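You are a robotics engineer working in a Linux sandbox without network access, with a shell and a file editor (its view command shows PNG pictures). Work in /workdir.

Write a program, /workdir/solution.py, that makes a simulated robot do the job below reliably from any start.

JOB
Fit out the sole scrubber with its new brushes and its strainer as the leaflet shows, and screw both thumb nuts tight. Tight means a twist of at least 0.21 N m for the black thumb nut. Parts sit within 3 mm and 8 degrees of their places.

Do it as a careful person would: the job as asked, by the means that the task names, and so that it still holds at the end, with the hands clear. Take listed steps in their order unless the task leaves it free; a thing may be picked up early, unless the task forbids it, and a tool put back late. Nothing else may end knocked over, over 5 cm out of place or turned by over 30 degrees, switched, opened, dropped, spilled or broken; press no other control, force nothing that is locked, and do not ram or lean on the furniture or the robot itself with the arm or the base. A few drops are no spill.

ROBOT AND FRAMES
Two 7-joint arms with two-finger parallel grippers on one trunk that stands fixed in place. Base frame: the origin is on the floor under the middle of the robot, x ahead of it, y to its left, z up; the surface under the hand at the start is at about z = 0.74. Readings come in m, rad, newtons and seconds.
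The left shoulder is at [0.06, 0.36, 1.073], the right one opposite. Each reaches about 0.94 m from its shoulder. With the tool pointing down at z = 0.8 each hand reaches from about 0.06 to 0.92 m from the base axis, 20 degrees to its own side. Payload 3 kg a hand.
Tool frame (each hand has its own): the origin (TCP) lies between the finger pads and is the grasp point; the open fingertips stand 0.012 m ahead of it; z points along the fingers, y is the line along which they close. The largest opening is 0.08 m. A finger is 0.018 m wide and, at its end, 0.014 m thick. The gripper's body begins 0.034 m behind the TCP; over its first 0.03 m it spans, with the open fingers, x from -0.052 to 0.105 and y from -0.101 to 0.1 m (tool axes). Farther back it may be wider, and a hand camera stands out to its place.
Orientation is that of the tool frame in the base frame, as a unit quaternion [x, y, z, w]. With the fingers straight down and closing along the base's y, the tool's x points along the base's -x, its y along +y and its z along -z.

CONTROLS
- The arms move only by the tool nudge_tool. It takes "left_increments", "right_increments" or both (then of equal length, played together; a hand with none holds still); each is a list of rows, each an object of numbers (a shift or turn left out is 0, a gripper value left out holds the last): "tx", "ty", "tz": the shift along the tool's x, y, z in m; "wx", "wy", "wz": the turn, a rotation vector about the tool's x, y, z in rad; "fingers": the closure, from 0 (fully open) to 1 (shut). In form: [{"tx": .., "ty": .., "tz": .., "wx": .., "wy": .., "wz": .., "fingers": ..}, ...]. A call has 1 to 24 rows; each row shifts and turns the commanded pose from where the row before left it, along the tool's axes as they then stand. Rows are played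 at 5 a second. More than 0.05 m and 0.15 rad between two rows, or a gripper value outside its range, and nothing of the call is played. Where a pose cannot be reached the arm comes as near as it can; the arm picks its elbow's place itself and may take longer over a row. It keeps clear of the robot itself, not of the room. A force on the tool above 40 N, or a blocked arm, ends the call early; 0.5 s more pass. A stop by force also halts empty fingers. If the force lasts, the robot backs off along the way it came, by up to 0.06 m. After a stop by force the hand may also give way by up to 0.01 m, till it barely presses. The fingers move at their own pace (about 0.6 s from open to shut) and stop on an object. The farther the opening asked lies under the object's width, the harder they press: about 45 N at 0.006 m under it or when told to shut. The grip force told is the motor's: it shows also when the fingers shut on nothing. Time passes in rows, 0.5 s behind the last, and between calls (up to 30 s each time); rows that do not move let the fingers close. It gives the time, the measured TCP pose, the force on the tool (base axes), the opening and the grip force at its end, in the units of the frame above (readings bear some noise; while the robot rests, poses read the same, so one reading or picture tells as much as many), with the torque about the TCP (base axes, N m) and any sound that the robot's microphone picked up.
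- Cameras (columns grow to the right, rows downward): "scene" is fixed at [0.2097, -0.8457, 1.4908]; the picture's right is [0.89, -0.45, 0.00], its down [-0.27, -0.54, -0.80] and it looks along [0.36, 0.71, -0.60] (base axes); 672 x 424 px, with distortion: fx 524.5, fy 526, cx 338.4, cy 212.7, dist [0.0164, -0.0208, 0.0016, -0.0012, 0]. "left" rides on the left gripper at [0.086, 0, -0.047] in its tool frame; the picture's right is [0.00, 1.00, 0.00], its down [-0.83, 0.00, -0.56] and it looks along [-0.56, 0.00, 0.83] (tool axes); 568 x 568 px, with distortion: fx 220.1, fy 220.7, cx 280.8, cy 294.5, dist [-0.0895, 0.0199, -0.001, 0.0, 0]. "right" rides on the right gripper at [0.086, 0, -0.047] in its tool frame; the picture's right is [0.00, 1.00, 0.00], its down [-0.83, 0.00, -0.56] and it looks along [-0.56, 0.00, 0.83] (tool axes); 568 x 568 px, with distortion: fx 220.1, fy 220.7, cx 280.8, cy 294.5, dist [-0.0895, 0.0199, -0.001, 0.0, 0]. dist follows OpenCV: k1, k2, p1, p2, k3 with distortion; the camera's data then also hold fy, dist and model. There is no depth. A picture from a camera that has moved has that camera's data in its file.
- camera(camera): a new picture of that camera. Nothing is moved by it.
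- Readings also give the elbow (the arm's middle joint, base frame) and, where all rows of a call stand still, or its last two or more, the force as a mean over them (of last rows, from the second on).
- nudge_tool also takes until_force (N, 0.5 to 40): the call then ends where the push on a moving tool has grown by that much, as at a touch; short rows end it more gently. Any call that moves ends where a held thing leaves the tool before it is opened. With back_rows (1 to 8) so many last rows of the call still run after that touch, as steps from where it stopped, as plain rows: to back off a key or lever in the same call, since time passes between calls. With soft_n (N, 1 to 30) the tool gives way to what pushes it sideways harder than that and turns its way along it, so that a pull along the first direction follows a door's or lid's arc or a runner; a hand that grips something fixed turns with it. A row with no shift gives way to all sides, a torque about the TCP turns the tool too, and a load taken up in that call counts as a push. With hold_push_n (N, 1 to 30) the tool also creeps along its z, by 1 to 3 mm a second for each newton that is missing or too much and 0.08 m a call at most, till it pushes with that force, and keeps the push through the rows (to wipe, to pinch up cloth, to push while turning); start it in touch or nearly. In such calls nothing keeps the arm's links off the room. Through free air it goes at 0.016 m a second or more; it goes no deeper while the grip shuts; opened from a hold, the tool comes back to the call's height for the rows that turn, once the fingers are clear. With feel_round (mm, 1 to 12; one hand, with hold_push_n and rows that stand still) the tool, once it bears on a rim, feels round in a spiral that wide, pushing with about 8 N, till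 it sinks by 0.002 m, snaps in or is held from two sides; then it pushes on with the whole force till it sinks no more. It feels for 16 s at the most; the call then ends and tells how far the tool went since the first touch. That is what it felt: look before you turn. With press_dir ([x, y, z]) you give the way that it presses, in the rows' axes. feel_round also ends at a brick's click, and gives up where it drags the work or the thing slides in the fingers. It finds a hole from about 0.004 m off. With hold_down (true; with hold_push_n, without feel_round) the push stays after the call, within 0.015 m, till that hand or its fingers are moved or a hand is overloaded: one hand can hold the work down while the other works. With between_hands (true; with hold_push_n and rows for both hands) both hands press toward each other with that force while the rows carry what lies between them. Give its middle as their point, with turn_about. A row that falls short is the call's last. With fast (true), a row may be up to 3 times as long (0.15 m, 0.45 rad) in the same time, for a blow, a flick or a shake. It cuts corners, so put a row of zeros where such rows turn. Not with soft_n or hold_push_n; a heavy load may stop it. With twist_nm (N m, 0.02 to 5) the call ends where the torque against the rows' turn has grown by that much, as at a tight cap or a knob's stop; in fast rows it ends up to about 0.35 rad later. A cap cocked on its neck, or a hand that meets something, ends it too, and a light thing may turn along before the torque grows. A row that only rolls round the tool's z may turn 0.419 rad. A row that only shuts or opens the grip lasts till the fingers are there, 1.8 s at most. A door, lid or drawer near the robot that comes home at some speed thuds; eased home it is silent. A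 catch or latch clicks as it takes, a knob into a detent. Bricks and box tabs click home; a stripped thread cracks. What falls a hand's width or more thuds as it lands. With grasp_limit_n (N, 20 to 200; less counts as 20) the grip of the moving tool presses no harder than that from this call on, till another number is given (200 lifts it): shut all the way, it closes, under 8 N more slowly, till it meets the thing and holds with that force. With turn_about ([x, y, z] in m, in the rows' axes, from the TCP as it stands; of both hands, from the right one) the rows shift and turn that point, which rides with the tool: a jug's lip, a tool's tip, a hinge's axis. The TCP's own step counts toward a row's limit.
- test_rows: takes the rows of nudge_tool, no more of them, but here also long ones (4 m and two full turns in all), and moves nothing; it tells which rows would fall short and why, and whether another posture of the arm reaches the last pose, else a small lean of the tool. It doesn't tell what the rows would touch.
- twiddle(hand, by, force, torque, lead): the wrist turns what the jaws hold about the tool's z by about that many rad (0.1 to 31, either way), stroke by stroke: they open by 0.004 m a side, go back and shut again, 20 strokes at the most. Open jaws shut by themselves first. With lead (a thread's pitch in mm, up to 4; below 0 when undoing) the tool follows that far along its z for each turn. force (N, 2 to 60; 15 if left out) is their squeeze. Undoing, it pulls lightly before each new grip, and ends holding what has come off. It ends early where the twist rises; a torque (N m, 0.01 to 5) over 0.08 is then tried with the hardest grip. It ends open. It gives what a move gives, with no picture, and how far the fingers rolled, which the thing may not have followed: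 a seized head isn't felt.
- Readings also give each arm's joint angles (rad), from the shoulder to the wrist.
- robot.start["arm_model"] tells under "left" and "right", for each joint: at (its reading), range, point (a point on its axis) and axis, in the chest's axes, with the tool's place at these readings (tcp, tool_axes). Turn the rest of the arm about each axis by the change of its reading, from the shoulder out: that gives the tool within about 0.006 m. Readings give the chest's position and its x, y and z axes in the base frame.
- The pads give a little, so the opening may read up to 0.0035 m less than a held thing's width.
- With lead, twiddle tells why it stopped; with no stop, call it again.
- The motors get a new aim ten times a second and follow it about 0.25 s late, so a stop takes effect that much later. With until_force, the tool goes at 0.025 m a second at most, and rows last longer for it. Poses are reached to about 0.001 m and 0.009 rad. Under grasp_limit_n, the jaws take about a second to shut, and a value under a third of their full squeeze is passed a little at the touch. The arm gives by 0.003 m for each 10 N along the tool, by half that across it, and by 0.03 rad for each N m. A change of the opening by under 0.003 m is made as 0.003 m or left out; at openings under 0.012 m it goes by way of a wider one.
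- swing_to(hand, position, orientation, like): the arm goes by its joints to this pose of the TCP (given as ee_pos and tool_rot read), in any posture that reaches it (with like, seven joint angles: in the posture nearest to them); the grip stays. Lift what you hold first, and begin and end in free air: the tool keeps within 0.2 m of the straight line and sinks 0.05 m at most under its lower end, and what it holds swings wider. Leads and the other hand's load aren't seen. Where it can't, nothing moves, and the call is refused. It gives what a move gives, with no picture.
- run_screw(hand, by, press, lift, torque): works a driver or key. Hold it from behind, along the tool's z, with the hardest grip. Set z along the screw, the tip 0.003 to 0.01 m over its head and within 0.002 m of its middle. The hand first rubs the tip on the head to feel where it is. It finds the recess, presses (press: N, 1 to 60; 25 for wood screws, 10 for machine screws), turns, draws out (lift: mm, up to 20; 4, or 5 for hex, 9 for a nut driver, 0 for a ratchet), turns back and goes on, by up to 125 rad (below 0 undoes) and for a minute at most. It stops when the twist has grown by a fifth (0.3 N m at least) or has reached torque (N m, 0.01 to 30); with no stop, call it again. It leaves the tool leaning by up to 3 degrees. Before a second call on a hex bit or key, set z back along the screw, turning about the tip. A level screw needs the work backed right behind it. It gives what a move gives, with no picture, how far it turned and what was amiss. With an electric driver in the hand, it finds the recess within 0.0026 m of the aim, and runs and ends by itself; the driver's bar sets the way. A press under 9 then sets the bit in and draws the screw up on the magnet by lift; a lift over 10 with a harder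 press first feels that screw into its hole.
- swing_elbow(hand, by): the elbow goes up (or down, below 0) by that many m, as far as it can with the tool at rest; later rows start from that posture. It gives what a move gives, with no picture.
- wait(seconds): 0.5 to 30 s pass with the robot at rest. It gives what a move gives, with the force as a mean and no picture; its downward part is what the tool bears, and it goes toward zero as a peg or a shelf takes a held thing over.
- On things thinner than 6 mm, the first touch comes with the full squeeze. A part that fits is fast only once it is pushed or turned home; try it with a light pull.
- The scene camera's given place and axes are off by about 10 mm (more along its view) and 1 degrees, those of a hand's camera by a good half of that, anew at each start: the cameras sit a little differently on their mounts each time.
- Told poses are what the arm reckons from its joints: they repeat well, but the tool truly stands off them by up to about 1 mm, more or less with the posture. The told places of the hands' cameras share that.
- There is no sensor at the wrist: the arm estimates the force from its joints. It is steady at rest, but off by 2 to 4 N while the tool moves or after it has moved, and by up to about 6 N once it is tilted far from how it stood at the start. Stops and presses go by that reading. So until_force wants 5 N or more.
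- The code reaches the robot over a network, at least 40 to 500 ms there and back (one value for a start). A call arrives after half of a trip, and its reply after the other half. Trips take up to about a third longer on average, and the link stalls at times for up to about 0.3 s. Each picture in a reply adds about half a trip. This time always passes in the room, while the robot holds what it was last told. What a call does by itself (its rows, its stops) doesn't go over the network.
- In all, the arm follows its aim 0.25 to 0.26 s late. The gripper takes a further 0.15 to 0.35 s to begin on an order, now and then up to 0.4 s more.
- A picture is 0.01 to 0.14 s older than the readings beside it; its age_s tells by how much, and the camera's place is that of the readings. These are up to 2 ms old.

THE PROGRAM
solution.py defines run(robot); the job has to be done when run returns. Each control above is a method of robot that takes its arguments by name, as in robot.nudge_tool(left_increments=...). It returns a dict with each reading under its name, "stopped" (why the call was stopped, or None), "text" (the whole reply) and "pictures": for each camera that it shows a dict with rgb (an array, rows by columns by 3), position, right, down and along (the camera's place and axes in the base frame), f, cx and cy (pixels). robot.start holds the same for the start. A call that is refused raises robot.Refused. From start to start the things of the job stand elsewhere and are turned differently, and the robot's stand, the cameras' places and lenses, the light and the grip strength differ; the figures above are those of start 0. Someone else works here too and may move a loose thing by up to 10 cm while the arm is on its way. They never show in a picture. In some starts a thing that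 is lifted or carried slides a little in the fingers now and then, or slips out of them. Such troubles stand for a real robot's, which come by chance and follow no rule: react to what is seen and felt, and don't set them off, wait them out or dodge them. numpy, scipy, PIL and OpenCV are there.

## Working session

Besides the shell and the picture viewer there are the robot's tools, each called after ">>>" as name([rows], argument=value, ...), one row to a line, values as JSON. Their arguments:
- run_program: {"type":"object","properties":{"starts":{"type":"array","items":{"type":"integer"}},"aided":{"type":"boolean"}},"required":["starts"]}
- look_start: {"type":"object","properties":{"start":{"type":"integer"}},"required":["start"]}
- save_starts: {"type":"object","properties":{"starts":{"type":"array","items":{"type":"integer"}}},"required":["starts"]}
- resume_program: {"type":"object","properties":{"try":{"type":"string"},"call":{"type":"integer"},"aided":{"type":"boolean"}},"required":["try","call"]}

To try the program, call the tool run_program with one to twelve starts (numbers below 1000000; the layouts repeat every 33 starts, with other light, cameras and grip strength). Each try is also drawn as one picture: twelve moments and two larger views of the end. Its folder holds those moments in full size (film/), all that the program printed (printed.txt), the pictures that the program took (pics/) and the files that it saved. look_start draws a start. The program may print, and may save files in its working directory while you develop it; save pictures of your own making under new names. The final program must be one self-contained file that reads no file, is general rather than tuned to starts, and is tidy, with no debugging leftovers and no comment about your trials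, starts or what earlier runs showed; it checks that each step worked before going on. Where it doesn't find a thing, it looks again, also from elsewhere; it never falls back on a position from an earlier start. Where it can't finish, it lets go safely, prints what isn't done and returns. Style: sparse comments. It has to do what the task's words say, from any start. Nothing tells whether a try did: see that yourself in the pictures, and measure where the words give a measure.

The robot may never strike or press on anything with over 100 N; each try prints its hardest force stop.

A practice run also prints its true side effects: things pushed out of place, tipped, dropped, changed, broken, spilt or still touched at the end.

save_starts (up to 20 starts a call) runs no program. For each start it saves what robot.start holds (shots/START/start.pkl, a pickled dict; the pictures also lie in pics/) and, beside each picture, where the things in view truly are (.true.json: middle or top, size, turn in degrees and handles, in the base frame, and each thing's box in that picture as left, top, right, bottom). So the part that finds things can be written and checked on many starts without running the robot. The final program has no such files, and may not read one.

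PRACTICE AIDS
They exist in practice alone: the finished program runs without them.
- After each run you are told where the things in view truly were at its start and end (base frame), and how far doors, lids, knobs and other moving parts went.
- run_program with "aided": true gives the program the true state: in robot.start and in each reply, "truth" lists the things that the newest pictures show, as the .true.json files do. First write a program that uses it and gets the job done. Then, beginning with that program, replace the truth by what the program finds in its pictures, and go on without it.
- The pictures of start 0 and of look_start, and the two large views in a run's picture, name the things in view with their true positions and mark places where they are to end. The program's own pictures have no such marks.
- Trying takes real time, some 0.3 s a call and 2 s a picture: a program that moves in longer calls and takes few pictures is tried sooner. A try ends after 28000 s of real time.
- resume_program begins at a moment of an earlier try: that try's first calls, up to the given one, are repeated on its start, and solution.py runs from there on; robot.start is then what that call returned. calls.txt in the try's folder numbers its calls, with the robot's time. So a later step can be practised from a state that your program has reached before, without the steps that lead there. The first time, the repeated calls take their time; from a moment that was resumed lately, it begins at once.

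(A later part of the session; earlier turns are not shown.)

```bash
cd /workdir && ls && wc -l src/* && cat src/a_base.py
```

```text
a1.py
a2.py
a3.py
a4.py
a5.py
a6.py
build.py
cal0.py
cal1.npy
dev.py
ev.py
geo.py
lay.pkl
lay.py
leaf.py
lib0.py
m1.npy
m2.py
mkexp.py
mont.py
pics
q.py
rect.py
runs
shots
sim.py
solution.py
src
src_v2
st.py
start0
t1.py
t10.py
t2.py
t3.py
t4.py
t5.py
t6.py
t7.py
t8.py
t9.py
v
  385 src/a_base.py
  291 src/b_parts.py
  124 src/c_plan.py
   33 src/collect.py
  395 src/d_job.py
   40 src/dbg.py
   22 src/exp1.py
 1290 total
"""Fit out the sole scrubber as its leaflet shows and screw both thumb nuts tight.

Both hand cameras are first calibrated on the scrubber's body. Each part is then found, taken,
looked at in the fingers, put in its place and checked there before the next one is begun.
"""
from collections import namedtuple
from functools import cached_property
from itertools import combinations, permutations, product

import cv2
import numpy as np
from scipy.ndimage import gaussian_filter1d, map_coordinates
from scipy.optimize import least_squares, linear_sum_assignment
from scipy.spatial.transform import Rotation

MM = 0.001
UP = np.array([0.0, 0.0, 1.0])
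UPRIGHT = np.eye(3)
DOWN = np.diag([-1.0, 1.0, -1.0])
CAMERA_AT = np.array([0.0855, 0.0, -0.0475])
CAMERA_AXES = np.array([[0.0, -0.8269, -0.5624], [1.0, 0.0, 0.0], [0.0, -0.5624, 0.8269]])
TABLE_Z = 0.74

# The scrubber, from the middle of its deck; x points from the drain to the back.
BODY_HALF = np.array([0.0817, 0.1243])
BODY_HEIGHT = 0.05
FOOT = 0.02
DRAIN = (-0.058, 0.0)
SLOTS = ((0.02, 0.025), (0.02, -0.025))
SPINDLES = ((0.02, 0.082), (0.02, -0.082))
SPINDLE_HEIGHT = 0.128
SHAFT_HEIGHT = 0.114
POCKET_DEPTH = 0.0105

TRAVEL_HEIGHT = 0.24
LOOK_HEIGHT = 0.1
OPEN = 0.08
FELL_SHORT = "the arm fell short"


class Mishap(Exception):
    """A try at a step that went wrong; the step can be tried again."""


class Trouble(Exception):
    """A step that cannot be finished."""


def turn(axis, angle):
    return Rotation.from_rotvec(np.multiply.outer(angle, np.eye(3)[axis])).as_matrix()


def tool_axes(pose):
    """A pose is (x, y, z, yaw, tilt, roll); a positive tilt raises the camera's side."""
    pose = np.asarray(pose, float)
    return turn(2, pose[..., 3]) @ turn(1, pose[..., 4]) @ turn(0, pose[..., 5]) @ DOWN


def unit(v):
    return v / np.maximum(np.linalg.norm(v, axis=-1, keepdims=True), 1e-12)


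def wrap(angle, period=2 * np.pi):
    return (angle + period / 2) % period - period / 2


def at_height(pose, z):
    return np.r_[pose[:2], z, pose[3:]]


def raised(pose, by):
    return pose + [0, 0, by, 0, 0, 0]


def closure(opening):
    return float(np.clip(1 - opening / OPEN, 0, 1))


class Frame:
    """An origin and a turn about the vertical; the lie tells how a fallen thing is tipped."""

    def __init__(self, x, y, z, yaw, lie=UPRIGHT):
        self.origin, self.yaw, self.lie = np.array([x, y, z], float), yaw, lie
        self.axes = turn(2, yaw) @ lie

    def moved(self, shift, swing=0.0):
        return Frame(*(self.origin + shift), self.yaw + swing, self.lie)

    def to_world(self, points):
        return np.asarray(points, float) @ self.axes.T + self.origin

    def to_local(self, points):
        return (np.asarray(points, float) - self.origin) @ self.axes


class View:
    """A hand camera's picture with its pose, corrected by the mount's calibration."""

    def __init__(self, picture, mount, hand_open=True):
        self.rgb, self.hand_open = picture["rgb"].astype(np.float32), hand_open
        self.focal = np.array([picture["f"], picture.get("fy", picture["f"])])
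        self.centre = np.array([picture["cx"], picture["cy"]])
        self.dist = np.array(picture.get("dist", np.zeros(5)), float)
        u, _, vt = np.linalg.svd(np.array([picture[k] for k in ("right", "down", "along")]).T)
        self.told_axes, self.told_at = u @ vt, np.array(picture["position"], float)
        self.tool = self.told_axes @ CAMERA_AXES.T
        self.tcp = self.told_at - self.tool @ CAMERA_AT
        self.set_mount(mount)

    def set_mount(self, mount):
        self.at = self.told_at + self.told_axes @ mount[:3]
        self.axes = self.told_axes @ Rotation.from_rotvec(mount[3:6]).as_matrix()

    @cached_property
    def edges(self):
        return edge_field(np.log(self.rgb + 30), 0.02)

    @cached_property
    def red_edges(self):
        r, g, b = np.moveaxis(cv2.GaussianBlur(self.rgb, (0, 0), 0.6), -1, 0)
        return edge_field(np.clip((r - g) / (r + g + 20), 0, 0.4), 0.025)

    def project(self, points):
        c = (np.asarray(points, float) - self.at) @ self.axes
        depth = np.maximum(c[..., 2], 1e-4)
        x, y = np.clip(c[..., 0] / depth, -3, 3), np.clip(c[..., 1] / depth, -3, 3)
        k1, k2, p1, p2, k3 = self.dist
        r = x * x + y * y
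        gain = 1 + r * (k1 + r * (k2 + r * k3))
        return np.stack([x * gain + 2 * p1 * x * y + p2 * (r + 2 * x * x),
                         y * gain + 2 * p2 * x * y + p1 * (r + 2 * y * y)], -1) * self.focal + self.centre

    def on_plane(self, pixels, z):
        flat = ((np.asarray(pixels, float) - self.centre) / self.focal).reshape(-1, 1, 2)
        flat = cv2.undistortPointsIter(flat, np.eye(3), self.dist, None, None, (3, 30, 1e-8))[:, 0]
        rays = np.c_[flat, np.ones(len(flat))] @ self.axes.T
        return self.at + rays * ((z - self.at[2]) / np.minimum(rays[:, 2], -1e-3))[:, None]

    def inside(self, pixels, border=3):
        size = np.array(self.rgb.shape[1::-1])
        return ((pixels > border) & (pixels < size - 1 - border)).all(-1)

    def clear_of_hand(self, points):
        """Whether the line of sight to the points passes in front of the fingers or between them."""
        rays = (np.asarray(points, float) - self.at) @ self.tool
        eye = (self.at - self.tcp) @ self.tool
        crossing = eye + rays * (0.012 - eye[0]) / np.minimum(rays[..., :1], -1e-6)
        between = self.hand_open & (np.abs(crossing[..., 1]) < 0.028) & (crossing[..., 2] > -0.022)
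        return between | (crossing[..., 2] > 0.015)

    def sees(self, points):
        return self.inside(self.project(points)) & self.clear_of_hand(points)


def edge_field(image, floor):
    """Per pixel: the edge's doubled direction (cosine, sine) and its strength, all up to 1."""
    gy, gx = np.gradient(np.atleast_3d(cv2.GaussianBlur(image, (0, 0), 0.7)), axis=(0, 1))
    field = np.dstack([(gx * gx - gy * gy).mean(2), (2 * gx * gy).mean(2), (gx * gx + gy * gy).mean(2)])
    return field / (cv2.dilate(field[..., 2], np.ones((3, 3))) + floor ** 2)[..., None]


def sample(image, pixels):
    flat = np.asarray(pixels, np.float32).reshape(-1, 2)
    rows = len(flat) // 1024 + 1
    grid = np.zeros((rows * 1024, 2), np.float32)
    grid[:len(flat)] = flat
    values = cv2.remap(image, grid.reshape(rows, 1024, 2), None, cv2.INTER_LINEAR,
                       borderMode=cv2.BORDER_REPLICATE)
    return values.reshape(rows * 1024, -1)[:len(flat)].reshape(np.shape(pixels)[:-1] + image.shape[2:])


class Arm:
    """One arm with its camera; keeps track of the commanded pose."""

    def __init__(self, robot, name):
        self.robot, self.name = robot, name
        self.side = 1 if name == "left" else -1
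        self.reply = robot.start
        self.mount = np.zeros(6)
        self.shoulder = np.array(robot.start["chest position"]) + robot.start["arm_model"][name]["point"][0]
        self.pose = self.measured()
        self.home, self.home_joints = self.pose, self.read("joint angles")
        self.body = None

    def read(self, what):
        return np.array(self.reply[f"{self.name}_{what}"], float)

    @property
    def table(self):
        return self.body.origin[2] - BODY_HEIGHT

    @property
    def gap(self):
        return float(self.read("finger_gap"))

    @property
    def holding(self):
        return self.gap > 0.006 and self.read("grasp_force") > 6

    def measured(self):
        axes = Rotation.from_quat(self.read("tool_rot")).as_matrix() @ DOWN
        yaw, tilt, roll = Rotation.from_matrix(axes).as_euler("ZYX")
        position = self.read("ee_pos")
        expected = self.bearing(position) + self.side * self.read("joint angles")[6]
        return np.r_[position, expected + wrap(yaw - expected), tilt, roll]

    def bearing(self, position):
        offset = np.asarray(position)[..., :2] - self.shoulder[:2]
        return np.arctan2(offset[..., 1], offset[..., 0])

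    @staticmethod
    def rows(poses):
        axes = tool_axes(poses)
        shifts = np.einsum("nij,ni->nj", axes[:-1], np.diff(poses[:, :3], axis=0))
        turns = Rotation.from_matrix(axes[:-1].transpose(0, 2, 1) @ axes[1:]).as_rotvec()
        return [dict(zip(("tx", "ty", "tz", "wx", "wy", "wz"), map(float, row))) for row in np.c_[shifts, turns]]

    def move(self, *waypoints, step=0.04, opening=None, **options):
        """Go through the waypoints; returns why the arm stopped early, or None."""
        poses = [self.pose]
        for goal in map(np.asarray, waypoints):
            way = goal - poses[-1]
            count = int(np.ceil(max(np.linalg.norm(way[:3]) / step, np.linalg.norm(way[3:]) / 0.125) - 1e-3))
            poses += list(np.linspace(poses[-1], goal, count + 1)[1:])
        if len(poses) == 1:
            poses.append(self.pose)
        if step > 0.015:
            poses.insert(1, 0.7 * poses[0] + 0.3 * poses[1])
            poses.insert(-1, 0.3 * poses[-2] + 0.7 * poses[-1])
        poses = np.array(poses)
        rows = self.rows(poses)
        if opening is not None:
            rows[0]["fingers"] = closure(opening)
        for first in range(0, len(rows), 24):
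            self.reply = self.robot.nudge_tool(**{f"{self.name}_increments": rows[first:first + 24]}, **options)
            self.pose = poses[min(first + 24, len(rows))]
            error = self.measured() - self.pose
            if self.reply["stopped"] or np.linalg.norm(error[:3]) > 0.004 or np.linalg.norm(error[3:]) > 0.03:
                self.pose = self.measured()
                return self.reply["stopped"] or FELL_SHORT
            if "until_force" not in options:
                self.pose = self.pose + 0.25 * error
        return None

    def settle(self, pose):
        """Go to a pose nearby and take out what the joints' friction leaves over."""
        for _ in range(5):
            stopped = self.move(pose, step=0.01)
            error = self.measured() - pose
            if stopped or np.linalg.norm(error * [1, 1, 0, 0.04, 0, 0]) < 0.00055:
                break
            self.pose = pose + 0.7 * error

    def swing_home(self):
        """Take up the first posture again; the elbow wanders over many moves."""
        orientation = Rotation.from_matrix(tool_axes(self.home)).as_quat()
        try:
            self.reply = self.robot.swing_to(hand=self.name, position=self.home[:3].tolist(),
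                                             orientation=orientation.tolist(), like=self.home_joints.tolist())
        except self.robot.Refused:
#D            log('  swing refused')
            return
        self.pose = self.measured()

    def fingers(self, opening):
        self.reply = self.robot.nudge_tool(**{f"{self.name}_increments": [{"fingers": closure(opening)}]})

    def rest(self):
        self.reply = self.robot.wait(seconds=0.5)

    def look(self):
        self.rest()
        return View(self.robot.camera(camera=self.name)["pictures"][self.name], self.mount, self.gap > OPEN - 0.004)


# ---------------------------------------------------------------- the scrubber's body

def green_mask(view):
    r, g, b = np.moveaxis(cv2.GaussianBlur(view.rgb, (0, 0), 1.0), -1, 0)
    return (g > 1.2 * r + 4) & (g > 0.95 * b)


def long_axis(points):
    x, y = np.linalg.eigh(np.cov(points.T))[1][:, 1]
    return np.arctan2(y, x)


def rough_body(views):
    """The middle of the largest green patch that has the deck's size, or None."""
    found = []
    for view in views:
        count, labels, stats, _ = cv2.connectedComponentsWithStats(green_mask(view).astype(np.uint8))
        for label in 1 + np.argsort(-stats[1:, 4])[:3]:
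            pixels = np.argwhere(labels == label)[::3, ::-1]
            points = view.on_plane(pixels, TABLE_Z + 0.8 * BODY_HEIGHT)[:, :2]
            box = cv2.minAreaRect(points.astype(np.float32))
            misfit = np.abs(np.sort(box[1]) - 2 * BODY_HALF - 0.015).sum()
            if misfit < 0.09:
                found.append((misfit, *box[0], wrap(long_axis(cv2.boxPoints(box)) - np.pi / 2, np.pi)))
    if not found:
        return None
    _, x, y, yaw = min(found)
    return Frame(x, y, TABLE_Z + BODY_HEIGHT, yaw)


def deck_outline(view, body):
    """Points on those edges of the deck that stand against the table, with their outward normals."""
    eye = body.to_local(view.at)
    points, normals = [], []
    for axis in (0, 1):
        for sign in (-1, 1):
            if sign * eye[axis] < BODY_HALF[axis] - 0.008:
                edge = np.zeros((32, 3))
                edge[:, axis] = sign * BODY_HALF[axis]
                edge[:, 1 - axis] = np.linspace(-0.9, 0.9, 32) * BODY_HALF[1 - axis]
                points.append(edge)
                normals.append(np.tile(sign * np.eye(3)[axis], (32, 1)))
    return np.concatenate(points), np.concatenate(normals)


def find_edges(view, channel, points, normals, reach, least):
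    """Where the channel falls most steeply along each level normal: (found, pixels, image normals)."""
    pixels = view.project(points)
    along = unit(view.project(points + MM * np.cross(UP, normals)) - pixels)
    across = along[:, ::-1] * [1, -1]
    across *= np.sign(((view.project(points + MM * normals) - pixels) * across).sum(1))[:, None]
    steps = np.arange(-reach, reach + 0.01, 0.25)
    line = pixels[:, None] + across[:, None] * steps[:, None]
    profile = np.mean([map_coordinates(channel, (line + k * along[:, None]).T[::-1], order=1, mode="nearest").T
                       for k in (-1.5, -0.5, 0.5, 1.5)], 0)
    fall = -4 * gaussian_filter1d(profile, 4, axis=1, order=1, mode="nearest")
    k, n = fall[:, 1:-1].argmax(1) + 1, np.arange(len(points))
    before, peak, after = fall[n, k - 1], fall[n, k], fall[n, k + 1]
    offset = steps[k] + 0.125 * np.clip((before - after) / np.minimum(before - 2 * peak + after, -1e-9), -1, 1)
    found = (peak > least) & (np.abs(steps[k]) < reach - 0.5) & view.sees(points)
    return found, pixels + across * offset[:, None], across


def deck_edges(view, body, reach):
    points, normals = deck_outline(view, body)
    r, g, b = np.moveaxis(view.rgb, -1, 0)
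    green = g - r - np.maximum(b - g, 0)
    found, pixels, across = find_edges(view, green, body.to_world(points), normals @ body.axes.T, reach, 4.0)
    return points[found], pixels[found], across[found]


def calibrate(views, body, deck_z=None):
    """Fit the camera's mount and the body's place to the deck's outline in all views."""
    x = np.r_[np.zeros(6), body.origin, body.yaw, 0.0]
    height, leeway = (body.origin[2], 0.01) if deck_z is None else (deck_z, 0.0001)

    def residuals(x, edges):
        frame, out = Frame(*x[6:10]), []
        for view, (points, pixels, across) in zip(views, edges):
            view.set_mount(x[:6])
            out.append(((view.project(frame.to_world(points)) - pixels) * across).sum(1) + x[10])
        return np.concatenate(out)

    def priors(x):
        return np.r_[x[:3] / 0.05, x[3:6] / 0.1, np.full(9, (x[8] - height) / leeway / 10), x[10]]

    for reach in (32, 20, 10, 5, 4):
        for view in views:
            view.set_mount(x[:6])
        edges = [deck_edges(view, Frame(*x[6:10]), reach) for view in views]
        x = least_squares(lambda x: np.r_[residuals(x, edges), priors(x)], x, loss="soft_l1", f_scale=0.3,
                          x_scale="jac", max_nfev=40).x
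    misses = np.abs(residuals(x, edges))
    good = (misses < 0.8).sum() > 50 * len(views) and np.median(misses) < 0.4
    return x[:6], Frame(*x[6:10]), good


def refit_body(view, body):
    """The body's place as this one view shows it, which takes out the arm's error in this posture."""
    x = np.zeros(3)

    def moved(x):
        return body.moved([x[0], x[1], 0], x[2])

    for reach in (6, 3):
        points, pixels, across = deck_edges(view, moved(x), reach)
        x = least_squares(lambda x: np.r_[((view.project(moved(x).to_world(points)) - pixels) * across).sum(1),
                                          x / [0.002, 0.002, 0.01]],
                          x, loss="cauchy", f_scale=0.4, x_scale=[0.001, 0.001, 0.01]).x
    return moved(x)
```

```bash
cd /workdir && cat src/b_parts.py
```

```text
# ---------------------------------------------------------------- shapes

class Solid:
    """An upright prism whose ground plan is a rectangle grown by a radius."""

    def __init__(self, radius, bottom, top, half=(0.0, 0.0), frame=Frame(0, 0, 0, 0)):
        self.radius, self.bottom, self.top, self.half, self.frame = radius, bottom, top, np.array(half), frame
        self.highest = frame.origin[2] + top

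    def at(self, frame):
        return Solid(self.radius, self.bottom, self.top, self.half, frame)

    def distance(self, points):
        p = self.frame.to_local(points)
        dx, dy = np.abs(p[..., 0]) - self.half[0], np.abs(p[..., 1]) - self.half[1]
        return corner(corner(dx, dy) - self.radius, np.maximum(p[..., 2] - self.top, self.bottom - p[..., 2]))

    def rim(self, z):
        """Points round the prism at that height, with their tangents."""
        if not self.half.any():
            angle = np.linspace(0, 2 * np.pi, 16 if self.radius < 0.01 else 32, endpoint=False)
            normals = np.c_[np.cos(angle), np.sin(angle), 0 * angle]
            return self.radius * normals + z * UP, np.cross(UP, normals)
        points, tangents = [], []
        for axis, sign in product((0, 1), (-1, 1)):
            middle, along = sign * np.eye(3)[axis] * (self.half[axis] + self.radius), np.eye(3)[1 - axis]
            for share in np.linspace(-0.9, 0.9, 12):
                points.append(middle + along * share * self.half[1 - axis] + z * UP)
                tangents.append(along)
        return np.array(points), np.array(tangents)


class Leaflet:
    """The board behind the scrubber; it leans back from the middle of its lower edge."""
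    HALF_WIDTH, LENGTH, LEAN = 0.21, 0.3, 0.47

    def __init__(self, frame):
        self.frame, self.highest = frame, frame.origin[2] + self.LENGTH

    def distance(self, points):
        x, y, z = np.moveaxis(self.frame.to_local(points), -1, 0)
        steepest = self.LEAN - 0.05
        front = z * np.sin(steepest) - x * np.cos(steepest)
        return corner(corner(front, z - self.LENGTH * np.cos(steepest)), np.abs(y) - self.HALF_WIDTH) - 0.004


def corner(a, b):
    """The distance from the meet of two square-standing half spaces, given the distance from each."""
    return np.hypot(np.maximum(a, 0), np.maximum(b, 0)) + np.minimum(np.maximum(a, b), 0)


def foot(body):
    return Solid(0, -BODY_HEIGHT, 0.008 - BODY_HEIGHT, BODY_HALF + [0, FOOT], body)


def hidden(points, eye, solids, depth=0.2, steps=40):
    rays = points[..., None, :] + unit(eye - points)[..., None, :] * np.linspace(0, depth, steps + 1)[1:, None]
    return np.min([solid.distance(rays) for solid in solids] + [np.ones(rays.shape[:-1])], 0).min(-1) < -0.0003


class Kind:
    """A sort of part, measured in mm from the middle of its underside.

    Sections are (radius, bottom, top), the widest first. The tint is its colour over the table's.
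    The leans are the angles in degrees at which it can come to rest after a fall.
    """

    def __init__(self, name, sections, grip_height, width, tint, leans, bore=6.5, half=(0, 0), shiny=False):
        self.name, self.grip_height, self.width = name, grip_height * MM, width * MM
        self.tint, self.shiny, self.round = np.array(tint), shiny, not any(half)
        self.falls = [turn(int(self.round), np.radians(lean)) for lean in leans]
        self.reversible = 180 not in leans
        self.solids = [Solid(*np.multiply(section, MM), np.multiply(half, MM)) for section in sections]
        self.height = max(solid.top for solid in self.solids)
        widest = self.solids[0]
        self.radius = widest.radius + np.hypot(*widest.half)
        self.hull = Solid(widest.radius, 0, self.height, widest.half)
        self.waist = (widest.bottom + widest.top) / 2 if self.round else self.height / 2
        rims = [widest.rim(widest.bottom), widest.rim(widest.top)]
        rims += [solid.rim(solid.top if solid.top > widest.top else solid.bottom) for solid in self.solids[1:]]
        ends = (0,) if name == "thumb nut" else (0, self.height)
        rims += [Solid(bore * MM, 0, 0).rim(z) for z in ends if bore]
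        self.points, self.tangents = (np.concatenate(column) for column in zip(*rims))
        self.face = widest.rim(widest.top)[0] * [0.75, 0.75, 1]

    def flanks(self, eye):
        """Points on the lines where a round part's wall turns away from the eye."""
        side = unit(np.cross(UP, eye))
        return np.array([sign * solid.radius * side + z * UP for solid in self.solids for sign in (-1, 1)
                         for z in np.arange(solid.bottom + MM, solid.top, 0.002)])


RING = [(28, 0, 19), (13, 19, 20)]
STRAINER = Kind("strainer", [(15, 0, 10), (6.7, 10, 28)], 24, 13, (0.58, 0.55, 0.62), (90, 115, 180),
                bore=0, shiny=True)
STRIP = Kind("red strip brush", [(2.7, 1.2, 13.3), (0, 13.3, 33)], 31, 29.2, (0.5, 0.18, 0.17), (-97, 97, 180),
             bore=0, half=(47, 12))
DISC = Kind("splash disc", [(28, 0, 3), (12.5, 3, 14)], 16.5, 24.6, (0.67, 0.72, 0.85), (180,))
BLACK_RING = Kind("black ring", RING, 14, 56, (0.16, 0.15, 0.18), (90,))
BLUE_RING = Kind("blue ring", RING, 14, 56, (0.2, 0.36, 0.8), (90,))
WHITE_RING = Kind("white ring", RING, 14, 56, (0.86, 0.89, 0.99), (90,))
SPACER = Kind("spacer", [(12, 0, 14)], 14, 23, (1.1, 0.77, 0.36), (90,))
FLANGE = Kind("clamp flange", [(20, 0, 8.5), (16, 8.5, 12)], 13.5, 38.2, (0.85, 0.72, 0.85), (90, 180), shiny=True)
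NUT = Kind("thumb nut", [(16, 4.5, 19.2), (9.5, 0, 4.5)], 17, 30.7, (0.3, 0.3, 0.34), (90, 180), bore=4.5)
STACK = (DISC, BLACK_RING, SPACER, BLUE_RING, SPACER, WHITE_RING, FLANGE, NUT)


class Part:
    def __init__(self, kind, frame):
        self.kind, self.frame = kind, frame
        self.hull = kind.hull.at(frame)
        self.middle = frame.to_world(kind.height / 2 * UP)
        self.upright = frame.lie is UPRIGHT
        self.on_side = abs(frame.lie[2, 2]) < 0.7
        self.width = kind.width if self.upright else np.ptp(kind.points @ frame.lie[1])


def resting(kind, spot, yaw=0.0, lie=UPRIGHT):
    """The part as it rests with its middle over the spot."""
    x, y, _ = spot - turn(2, yaw) @ lie @ UP * kind.height / 2
    lowest = 0.0 if lie is UPRIGHT else (kind.points @ lie[2]).min()
    return Part(kind, Frame(x, y, spot[2] - lowest, yaw, lie))


# ---------------------------------------------------------------- finding things

def grid(reach, step):
    steps = np.arange(-reach, reach + step / 2, step)
    return np.array([(x, y, 0) for x, y in product(steps, steps)])


def edge_votes(view, field, points, tangents, shifts):
    """How well the picture's edges run along the given ones, for each shift and point."""
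    along = unit(view.project(points + MM * tangents) - view.project(points))
    wanted = np.c_[along[:, 1] ** 2 - along[:, 0] ** 2, -2 * along[:, 0] * along[:, 1]]
    return (sample(field, view.project(points + shifts[:, None]))[..., :2] * wanted).sum(-1)


def edge_match(part, view, shifts, screens):
    """The mean vote for each shift. A strip's bristles are all edges, so only its red silhouette counts."""
    kind, frame, eye = part.kind, part.frame, part.frame.to_local(view.at)
    points, tangents = kind.points, kind.tangents
    if kind.round and part.on_side:
        flanks = kind.flanks(eye)
        points, tangents = np.r_[points, flanks], np.r_[tangents, np.broadcast_to(UP, flanks.shape)]
    shown = ~hidden(points, eye, kind.solids, 0.03, 12)
    if kind is STRIP:
        shown &= ~hidden(points, eye, kind.solids, -0.03, 12)
    points, tangents = frame.to_world(points[shown]), tangents[shown] @ frame.axes.T
    shown = view.sees(points) & ~hidden(points, view.at, screens)
    if shown.mean() < 0.5:
        return None
    field = view.red_edges if kind is STRIP else view.edges
    return edge_votes(view, field, points[shown], tangents[shown], shifts).mean(-1)


def search(part, views, screens, reach, step, swing=0.0):
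    """The best match of the part's edges near where it is thought to be: (score, part)."""
    best, shifts = (0.0, part), grid(reach, step)
    turns = 0 if part.kind.round and not part.on_side else int(np.ceil(swing * part.kind.radius / step / 1.5))
    for angle in np.linspace(-swing, swing, 2 * turns + 1) * (turns > 0):
        arm = part.middle - part.frame.origin
        turned = Part(part.kind, part.frame.moved(arm - turn(2, angle) @ arm, angle))
        scores = [s for s in (edge_match(turned, view, shifts, screens) for view in views) if s is not None]
        if scores and np.mean(scores, 0).max() > best[0]:
            scores = np.mean(scores, 0)
            best = scores.max(), Part(part.kind, turned.frame.moved(shifts[scores.argmax()]))
    return best


def colour_match(part, views):
    kind = part.kind
    face = part.frame.to_world(kind.face)
    around = part.middle + Solid(kind.radius + 0.014, 0, 0).rim(-kind.height / 2)[0]
    tints = [np.median(sample(v.rgb, v.project(face)), 0) / (np.median(sample(v.rgb, v.project(around)), 0) + 1)
             for v in views]
    off = np.log((np.median(tints, 0) + 0.1) / (kind.tint + 0.1))
    bright, hue = (0.9, 0.45) if kind.shiny else (0.5, 0.3)
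    return np.exp(-0.5 * (off.mean() / bright) ** 2 - 0.5 * ((off - off.mean()) ** 2).sum() / hue ** 2)


def locate(part, views, screens, reach, swing=0.15):
    """Fit the part to the views, from coarse to fine: (score, part)."""
    lever = part.kind.radius
    for level in ((reach, 0.002, swing), (0.003, 0.0007, 0.0025 / lever), (0.0008, 0.0002, 0.0006 / lever)):
        score, part = search(part, views, screens, *level)
        if score < 0.1:
            return 0.0, part
    return score * colour_match(part, views), part


def locate_fallen(kind, spot, yaw, views, screens, reach):
    """Fit the part in each of the ways it can lie after a fall."""
    swing = np.pi if kind.round else 0.15
    return [locate(resting(kind, spot, yaw, lie), views, screens, reach, swing) for lie in kind.falls]


def nearest_views(views, point, screens, count=4):
    usable = [v for v in views if v.sees(point) and not hidden(point, v.at, screens)]
    return sorted(usable, key=lambda v: np.linalg.norm(v.at - point) ** 2 / (v.at - point)[2])[:count]


def find_leaflet(views, body):
    side, up = np.eye(3)[1], turn(1, Leaflet.LEAN) @ UP
    share, half = np.linspace(0.05, 0.95, 12)[:, None], Leaflet.HALF_WIDTH * side
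    points = np.r_[share * half, -share * half, half + 0.2 * share * up, 0.2 * share * up - half]
    tangents = np.repeat([side, up], 24, 0)
    outside = points + 0.02 * np.repeat([-np.eye(3)[0], -np.eye(3)[0], side, -side], 12, 0)
    frame = Frame(*body.to_world([0.27, 0, -BODY_HEIGHT]), body.yaw)
    for blur, reach, step, swing in ((4, 0.16, 0.01, 0.16), (1.5, 0.012, 0.003, 0.04)):
        fields = [cv2.GaussianBlur(view.edges, (0, 0), blur) for view in views]
        shifts, found = grid(reach, step), []
        for yaw in frame.yaw + np.linspace(-swing, swing, 9):
            turned, votes = Frame(*frame.origin, yaw), []
            for view, field in zip(views, fields):
                shown = view.sees(turned.to_world(points))
                on, off = (edge_votes(view, field, turned.to_world(p[shown]), tangents[shown] @ turned.axes.T, shifts)
                           for p in (points, outside))
                votes.append(on - np.abs(off))
            scores = np.concatenate(votes, 1).mean(1)
            found.append((scores.max(), *(frame.origin + shifts[scores.argmax()]), yaw))
        score, frame = max(found)[0], Frame(*max(found)[1:])
    return Leaflet(frame) if score > 0.15 else None


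def plan_view(views, z, deck):
    """The table from above, merged from all views: (points, edge strength, colour)."""
    x, y = np.meshgrid(np.arange(0.29, 1.02, 0.003), np.arange(-0.75, 0.75, 0.003), indexing="ij")
    points = np.stack([x, y, np.full_like(x, z)], -1)
    total, weights = 0, 1e-9
    for view in views:
        rays, pixels = view.at - points, view.project(points)
        weight = view.sees(points) * (rays[..., 2] / (rays * rays).sum(-1)) ** 3
        if z < deck.frame.origin[2]:
            weight *= deck.distance(points + rays * ((deck.frame.origin[2] - z) / rays[..., 2:])) > 0.003
        strength = cv2.GaussianBlur(sample(view.edges[..., 2], pixels), (0, 0), 2.0)
        total = total + weight[..., None] * np.log(np.dstack([strength + 0.02, sample(view.rgb, pixels) + 10]))
        weights = weights + weight
    merged = np.exp(total / weights[..., None]) * (weights > 1e-3)[..., None]
    return points, merged[..., 0].astype(np.float32), merged[..., 1:]


def likely_spots(views, kinds, deck, leaflet):
    """Where something of each kind's size lies on the table: (kind, spot, yaw)."""
    table = deck.frame.origin[2] - BODY_HEIGHT
    points, strength, colour = plan_view(views, table + 0.012, deck)
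    free = (deck.distance(points) > 0.008) & (leaflet.distance(points) > 0.008)
    points[..., 2] = table
    free &= foot(deck.frame).distance(points) > 0.008
    strength = (strength - cv2.morphologyEx(strength, cv2.MORPH_OPEN, np.ones((33, 33)))) * free
    for kind in dict.fromkeys(kind for kind in kinds if kind.round):
        blobs = cv2.GaussianBlur(strength, (0, 0), 0.5 * kind.radius / 0.003)
        peaks = free & (blobs == cv2.dilate(blobs, np.ones((7, 7)))) & (blobs > 0.06)
        yield from ((kind, spot, 0.0) for spot in points[peaks])
    if STRIP in kinds:
        red = free & (colour[..., 0] > 1.8 * colour[..., 1]) & (colour[..., 2] < 1.3 * colour[..., 1])
        count, labels = cv2.connectedComponents(red.astype(np.uint8))
        for blob in (points[labels == label] for label in range(1, count)):
            if 150 < len(blob) < 1200:
                yield STRIP, blob.mean(0), long_axis(blob[:, :2])


def find_parts(views, kinds, upset, deck, leaflet):
    """Find one loose part for each of the kinds that is seen; the upset kinds may lie any way up."""
    spots = [(kind, spot, yaw, nearest_views(views, spot + 0.012 * UP, [deck]))
             for kind, spot, yaw in likely_spots(views, kinds, deck, leaflet)]
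    found = [locate(resting(kind, spot, yaw), near, [deck], 0.022) for kind, spot, yaw, near in spots]
    found = [(score, part) for score, part in found if foot(deck.frame).distance(part.frame.origin) > 0.005]
    others = [part for part in share_out(found, kinds) if part.kind not in upset]
    for kind, spot, yaw, near in spots:
        if kind in upset and all(part.hull.distance(spot) > 0.005 for part in others):
            found += locate_fallen(kind, spot, yaw, near, [deck], 0.016)
    return share_out(found, kinds)


def share_out(found, kinds):
    """Give each kind its own spot so that the scores add up to the most."""
    spots = []
    for score, part in sorted(found, key=lambda item: -item[0]):
        for spot in spots:
            if next(iter(spot.values()))[1].hull.distance(part.middle) < 0.008:
                spot.setdefault(part.kind, (score, part))
                break
        else:
            spots.append({part.kind: (score, part)})
    scores = np.array([[spot.get(kind, [0])[0] for spot in spots] for kind in kinds]).reshape(len(kinds), -1)
    pairs = zip(*linear_sum_assignment(scores, maximize=True))
#D    DEBUG['spots'] = spots; DEBUG['found'] = found
    return [spots[j][kinds[i]][1] for i, j in pairs if scores[i, j] > 0.22]
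```

```bash
cd /workdir && cat src/c_plan.py
```

```text
# ---------------------------------------------------------------- choosing grasps

FOREARM, UPPER_ARM, STRETCH = 0.393, 0.327, 0.717
WRIST_BACK, WRIST_ASIDE = 0.207, 0.088
TWIST_RANGE = (-3.3, 1.75)
YAWS = np.radians(np.arange(-230, 231, 10))
TILTS = np.radians(np.arange(-30, 61, 5))
ATTITUDES = np.radians([(0, 0, 0, 0, tilt, 0) for tilt in range(-50, 66, 5)]
                       + [(0, 0, 0, 0, 0, roll) for roll in range(-60, 61, 5)])
# Round the wrist: back along the forearm, inward along the wrist's axis, radius.
WRIST_BALLS = np.array([(0, 0, 0.052), (0, 0.04, 0.05), (0, 0.08, 0.05), (-0.04, 0, 0.05), (0.05, 0.08, 0.045),
                        (0.1, 0.07, 0.045), (0.15, 0.05, 0.05), (0.2, 0.02, 0.06)])


def hand_balls(opening):
    """Balls (x, y, z, radius) that fill the fingers, the gripper and its camera, in the tool frame."""
    balls = [(x, side * (opening / 2 + y), z, 0.004) for x, side in product((-0.005, 0.005), (-1, 1))
             for y, z in ((0.004, 0.008), (0.01, 0.008), (0.011, 0.0), (0.013, -0.008), (0.018, -0.018))]
    for y, z in product(np.linspace(-0.093, 0.093, 17), (-0.045, -0.066, -0.09)):
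        bulge = 0.009 + 0.2 * (1 - abs(y) / 0.1) * (-0.034 - z)
        balls += [(bulge, y, z, 0.012), (-bulge, y, z, 0.012)]
    balls += [(0.091, y, -0.056, 0.021) for y in (-0.01, 0.01)]
    balls += [(0.07, 0, -0.08, 0.02), (0.045, 0, -0.095, 0.02)]
    balls += [(-0.045, y, -0.13, 0.03) for y in (-0.045, 0, 0.045)]
    balls += [(0, 0, z, 0.048) for z in (-0.14, -0.18, -0.22)]
    return np.array(balls)


def wrist(arm, poses):
    """The wrist's middle, the way back along the forearm and the wrist's axis, with the elbow up."""
    fingers = tool_axes(poses)[..., 2]
    top = poses[..., :3] - WRIST_BACK * fingers
    back = unit(arm.shoulder - top)
    for _ in range(2):
        axis = unit(np.cross(back, fingers))
        middle = top + WRIST_ASIDE * np.cross(fingers, axis)
        span, line = np.linalg.norm(arm.shoulder - middle, axis=-1, keepdims=True), unit(arm.shoulder - middle)
        bend = np.arccos(np.clip((FOREARM ** 2 + span ** 2 - UPPER_ARM ** 2) / (2 * FOREARM * span), -1, 1)) + 0.2
        back = np.cos(bend) * line + np.sin(bend) * unit(UP - line * line[..., 2:])
    return middle, back, arm.side * axis


def stretch(arm, poses):
    return np.linalg.norm(wrist(arm, poses)[0] - arm.shoulder, axis=-1)


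def within_reach(arm, pose):
    pose = np.array(pose, float)
    for _ in range(3):
        pose[:2] += max(stretch(arm, pose) - STRETCH + 0.005, 0) * unit(arm.shoulder[:2] - pose[:2])
    return pose


def clearances(arm, poses, opening, obstacles, target=None):
    """For each pose, how far the hand, wrist and forearm stay from each obstacle, the target and the table.

    The fingers may come as near to the last two as they like.
    """
    hand = hand_balls(opening)
    middle, back, inward = (v[:, None] for v in wrist(arm, poses))
    centres = np.concatenate([poses[:, None, :3] + hand[:, :3] @ tool_axes(poses).transpose(0, 2, 1),
                              middle + WRIST_BALLS[:, :1] * back + WRIST_BALLS[:, 1:2] * inward], 1)
    radii = np.r_[hand[:, 3], WRIST_BALLS[:, 2]]
    room = np.ones((len(poses), len(obstacles) + 2))
    for k, obstacle in enumerate(obstacles):
        near = obstacle.distance(poses[:, :3]) < (0.25 if obstacle.highest < arm.table + 0.06 else 0.5)
        room[near, k] = (obstacle.distance(centres[near]) - radii).min(1)
    centres, radii = centres[:, radii > 0.01], radii[radii > 0.01]
    if target is not None:
        room[:, -2] = (target.distance(centres) - radii).min(1)
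    room[:, -1] = (centres[..., 2] - radii - arm.table).min(1)
    return room


def pose_costs(arm, poses, opening, obstacles, target=None):
    """What speaks against each pose; infinite where it is out of reach or touches something."""
    flat = poses.reshape(-1, 6)
    twist = arm.side * (flat[:, 3] - arm.bearing(flat))
    span = np.maximum(stretch(arm, flat), stretch(arm, raised(flat, LOOK_HEIGHT)))
    fit = (span < STRETCH) & (twist > TWIST_RANGE[0]) & (twist < TWIST_RANGE[1])
    room = np.zeros((len(flat), len(obstacles) + 2))
    room[fit] = clearances(arm, flat[fit], opening, obstacles, target)
    costs = (3 * ((np.maximum(0.016 - room, 0) / 0.01) ** 2).sum(1) + (np.maximum(span - 0.68, 0) / 0.025) ** 2
             + 0.3 * flat[:, 3] ** 2 + 0.1 * twist ** 2 + 8 * flat[:, 4] ** 2)
#D    DEBUG['room'] = room
    return np.where(room.min(1) > 0.0025, costs, np.inf).reshape(poses.shape[:-1])


def grasps_for(kind, tilts):
    """Rows of (offset along the part, tilt, roll)."""
    offsets = [0.0] if kind.round else np.linspace(-0.036, 0.036, 13)
    return np.array(list(product(offsets, tilts, [0.0])))


def grip_poses(part, grasps):
    """For each grasp, the tool's poses at every yaw that the part allows."""
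    kind, frame = part.kind, part.frame
    yaws = YAWS if kind.round and not part.on_side else wrap(frame.yaw, np.pi) + np.pi * np.arange(-1, 2)
    offset, tilt, roll, yaw = np.broadcast_arrays(*grasps.T[..., None], yaws)
    x, y, z = frame.to_world(UP * (kind.grip_height if part.upright else kind.waist))
    if not part.upright:
        z = max(z + 0.004, frame.to_world(kind.points)[:, 2].min() + 0.014)
    tips = 0.012 * (np.cos(tilt) - 1) + 0.009 * np.abs(np.sin(tilt))
    return np.stack([x + offset * np.cos(yaw), y + offset * np.sin(yaw), z + tips, yaw, tilt, roll], -1)


def setting_down(part, pick):
    """The attitude that best sets the part upright once it is taken so, without letting it fall far.

    Returns (cost, the tool's pose at no yaw with the part's middle over a spot at the origin).
    """
    kind, grip, attitudes = part.kind, tool_axes(pick * [0, 0, 0, 1, 1, 0]), tool_axes(ATTITUDES)
    heights = attitudes[:, 2]
    upness = heights @ (part.frame.axes[:, 2] @ grip)
    lean = np.arccos(np.clip(np.abs(upness) if kind.reversible else upness, -1, 1))
    standing = -(heights @ ((part.frame.to_world(kind.points) - pick[:3]) @ grip).T).min(1)
    hand = hand_balls(part.width + 0.012)
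    lowest = np.maximum(standing, (1.25 * hand[:, 3] - heights @ hand[:, :3].T).max(1))
    costs = (lean / 0.2) ** 2 + ((lowest - standing) / 0.01) ** 2
    k = costs.argmin()
    x, y, _ = attitudes[k] @ ((pick[:3] - part.middle) @ grip)
    return costs[k], np.r_[x, y, lowest[k], ATTITUDES[k, 3:]]
```

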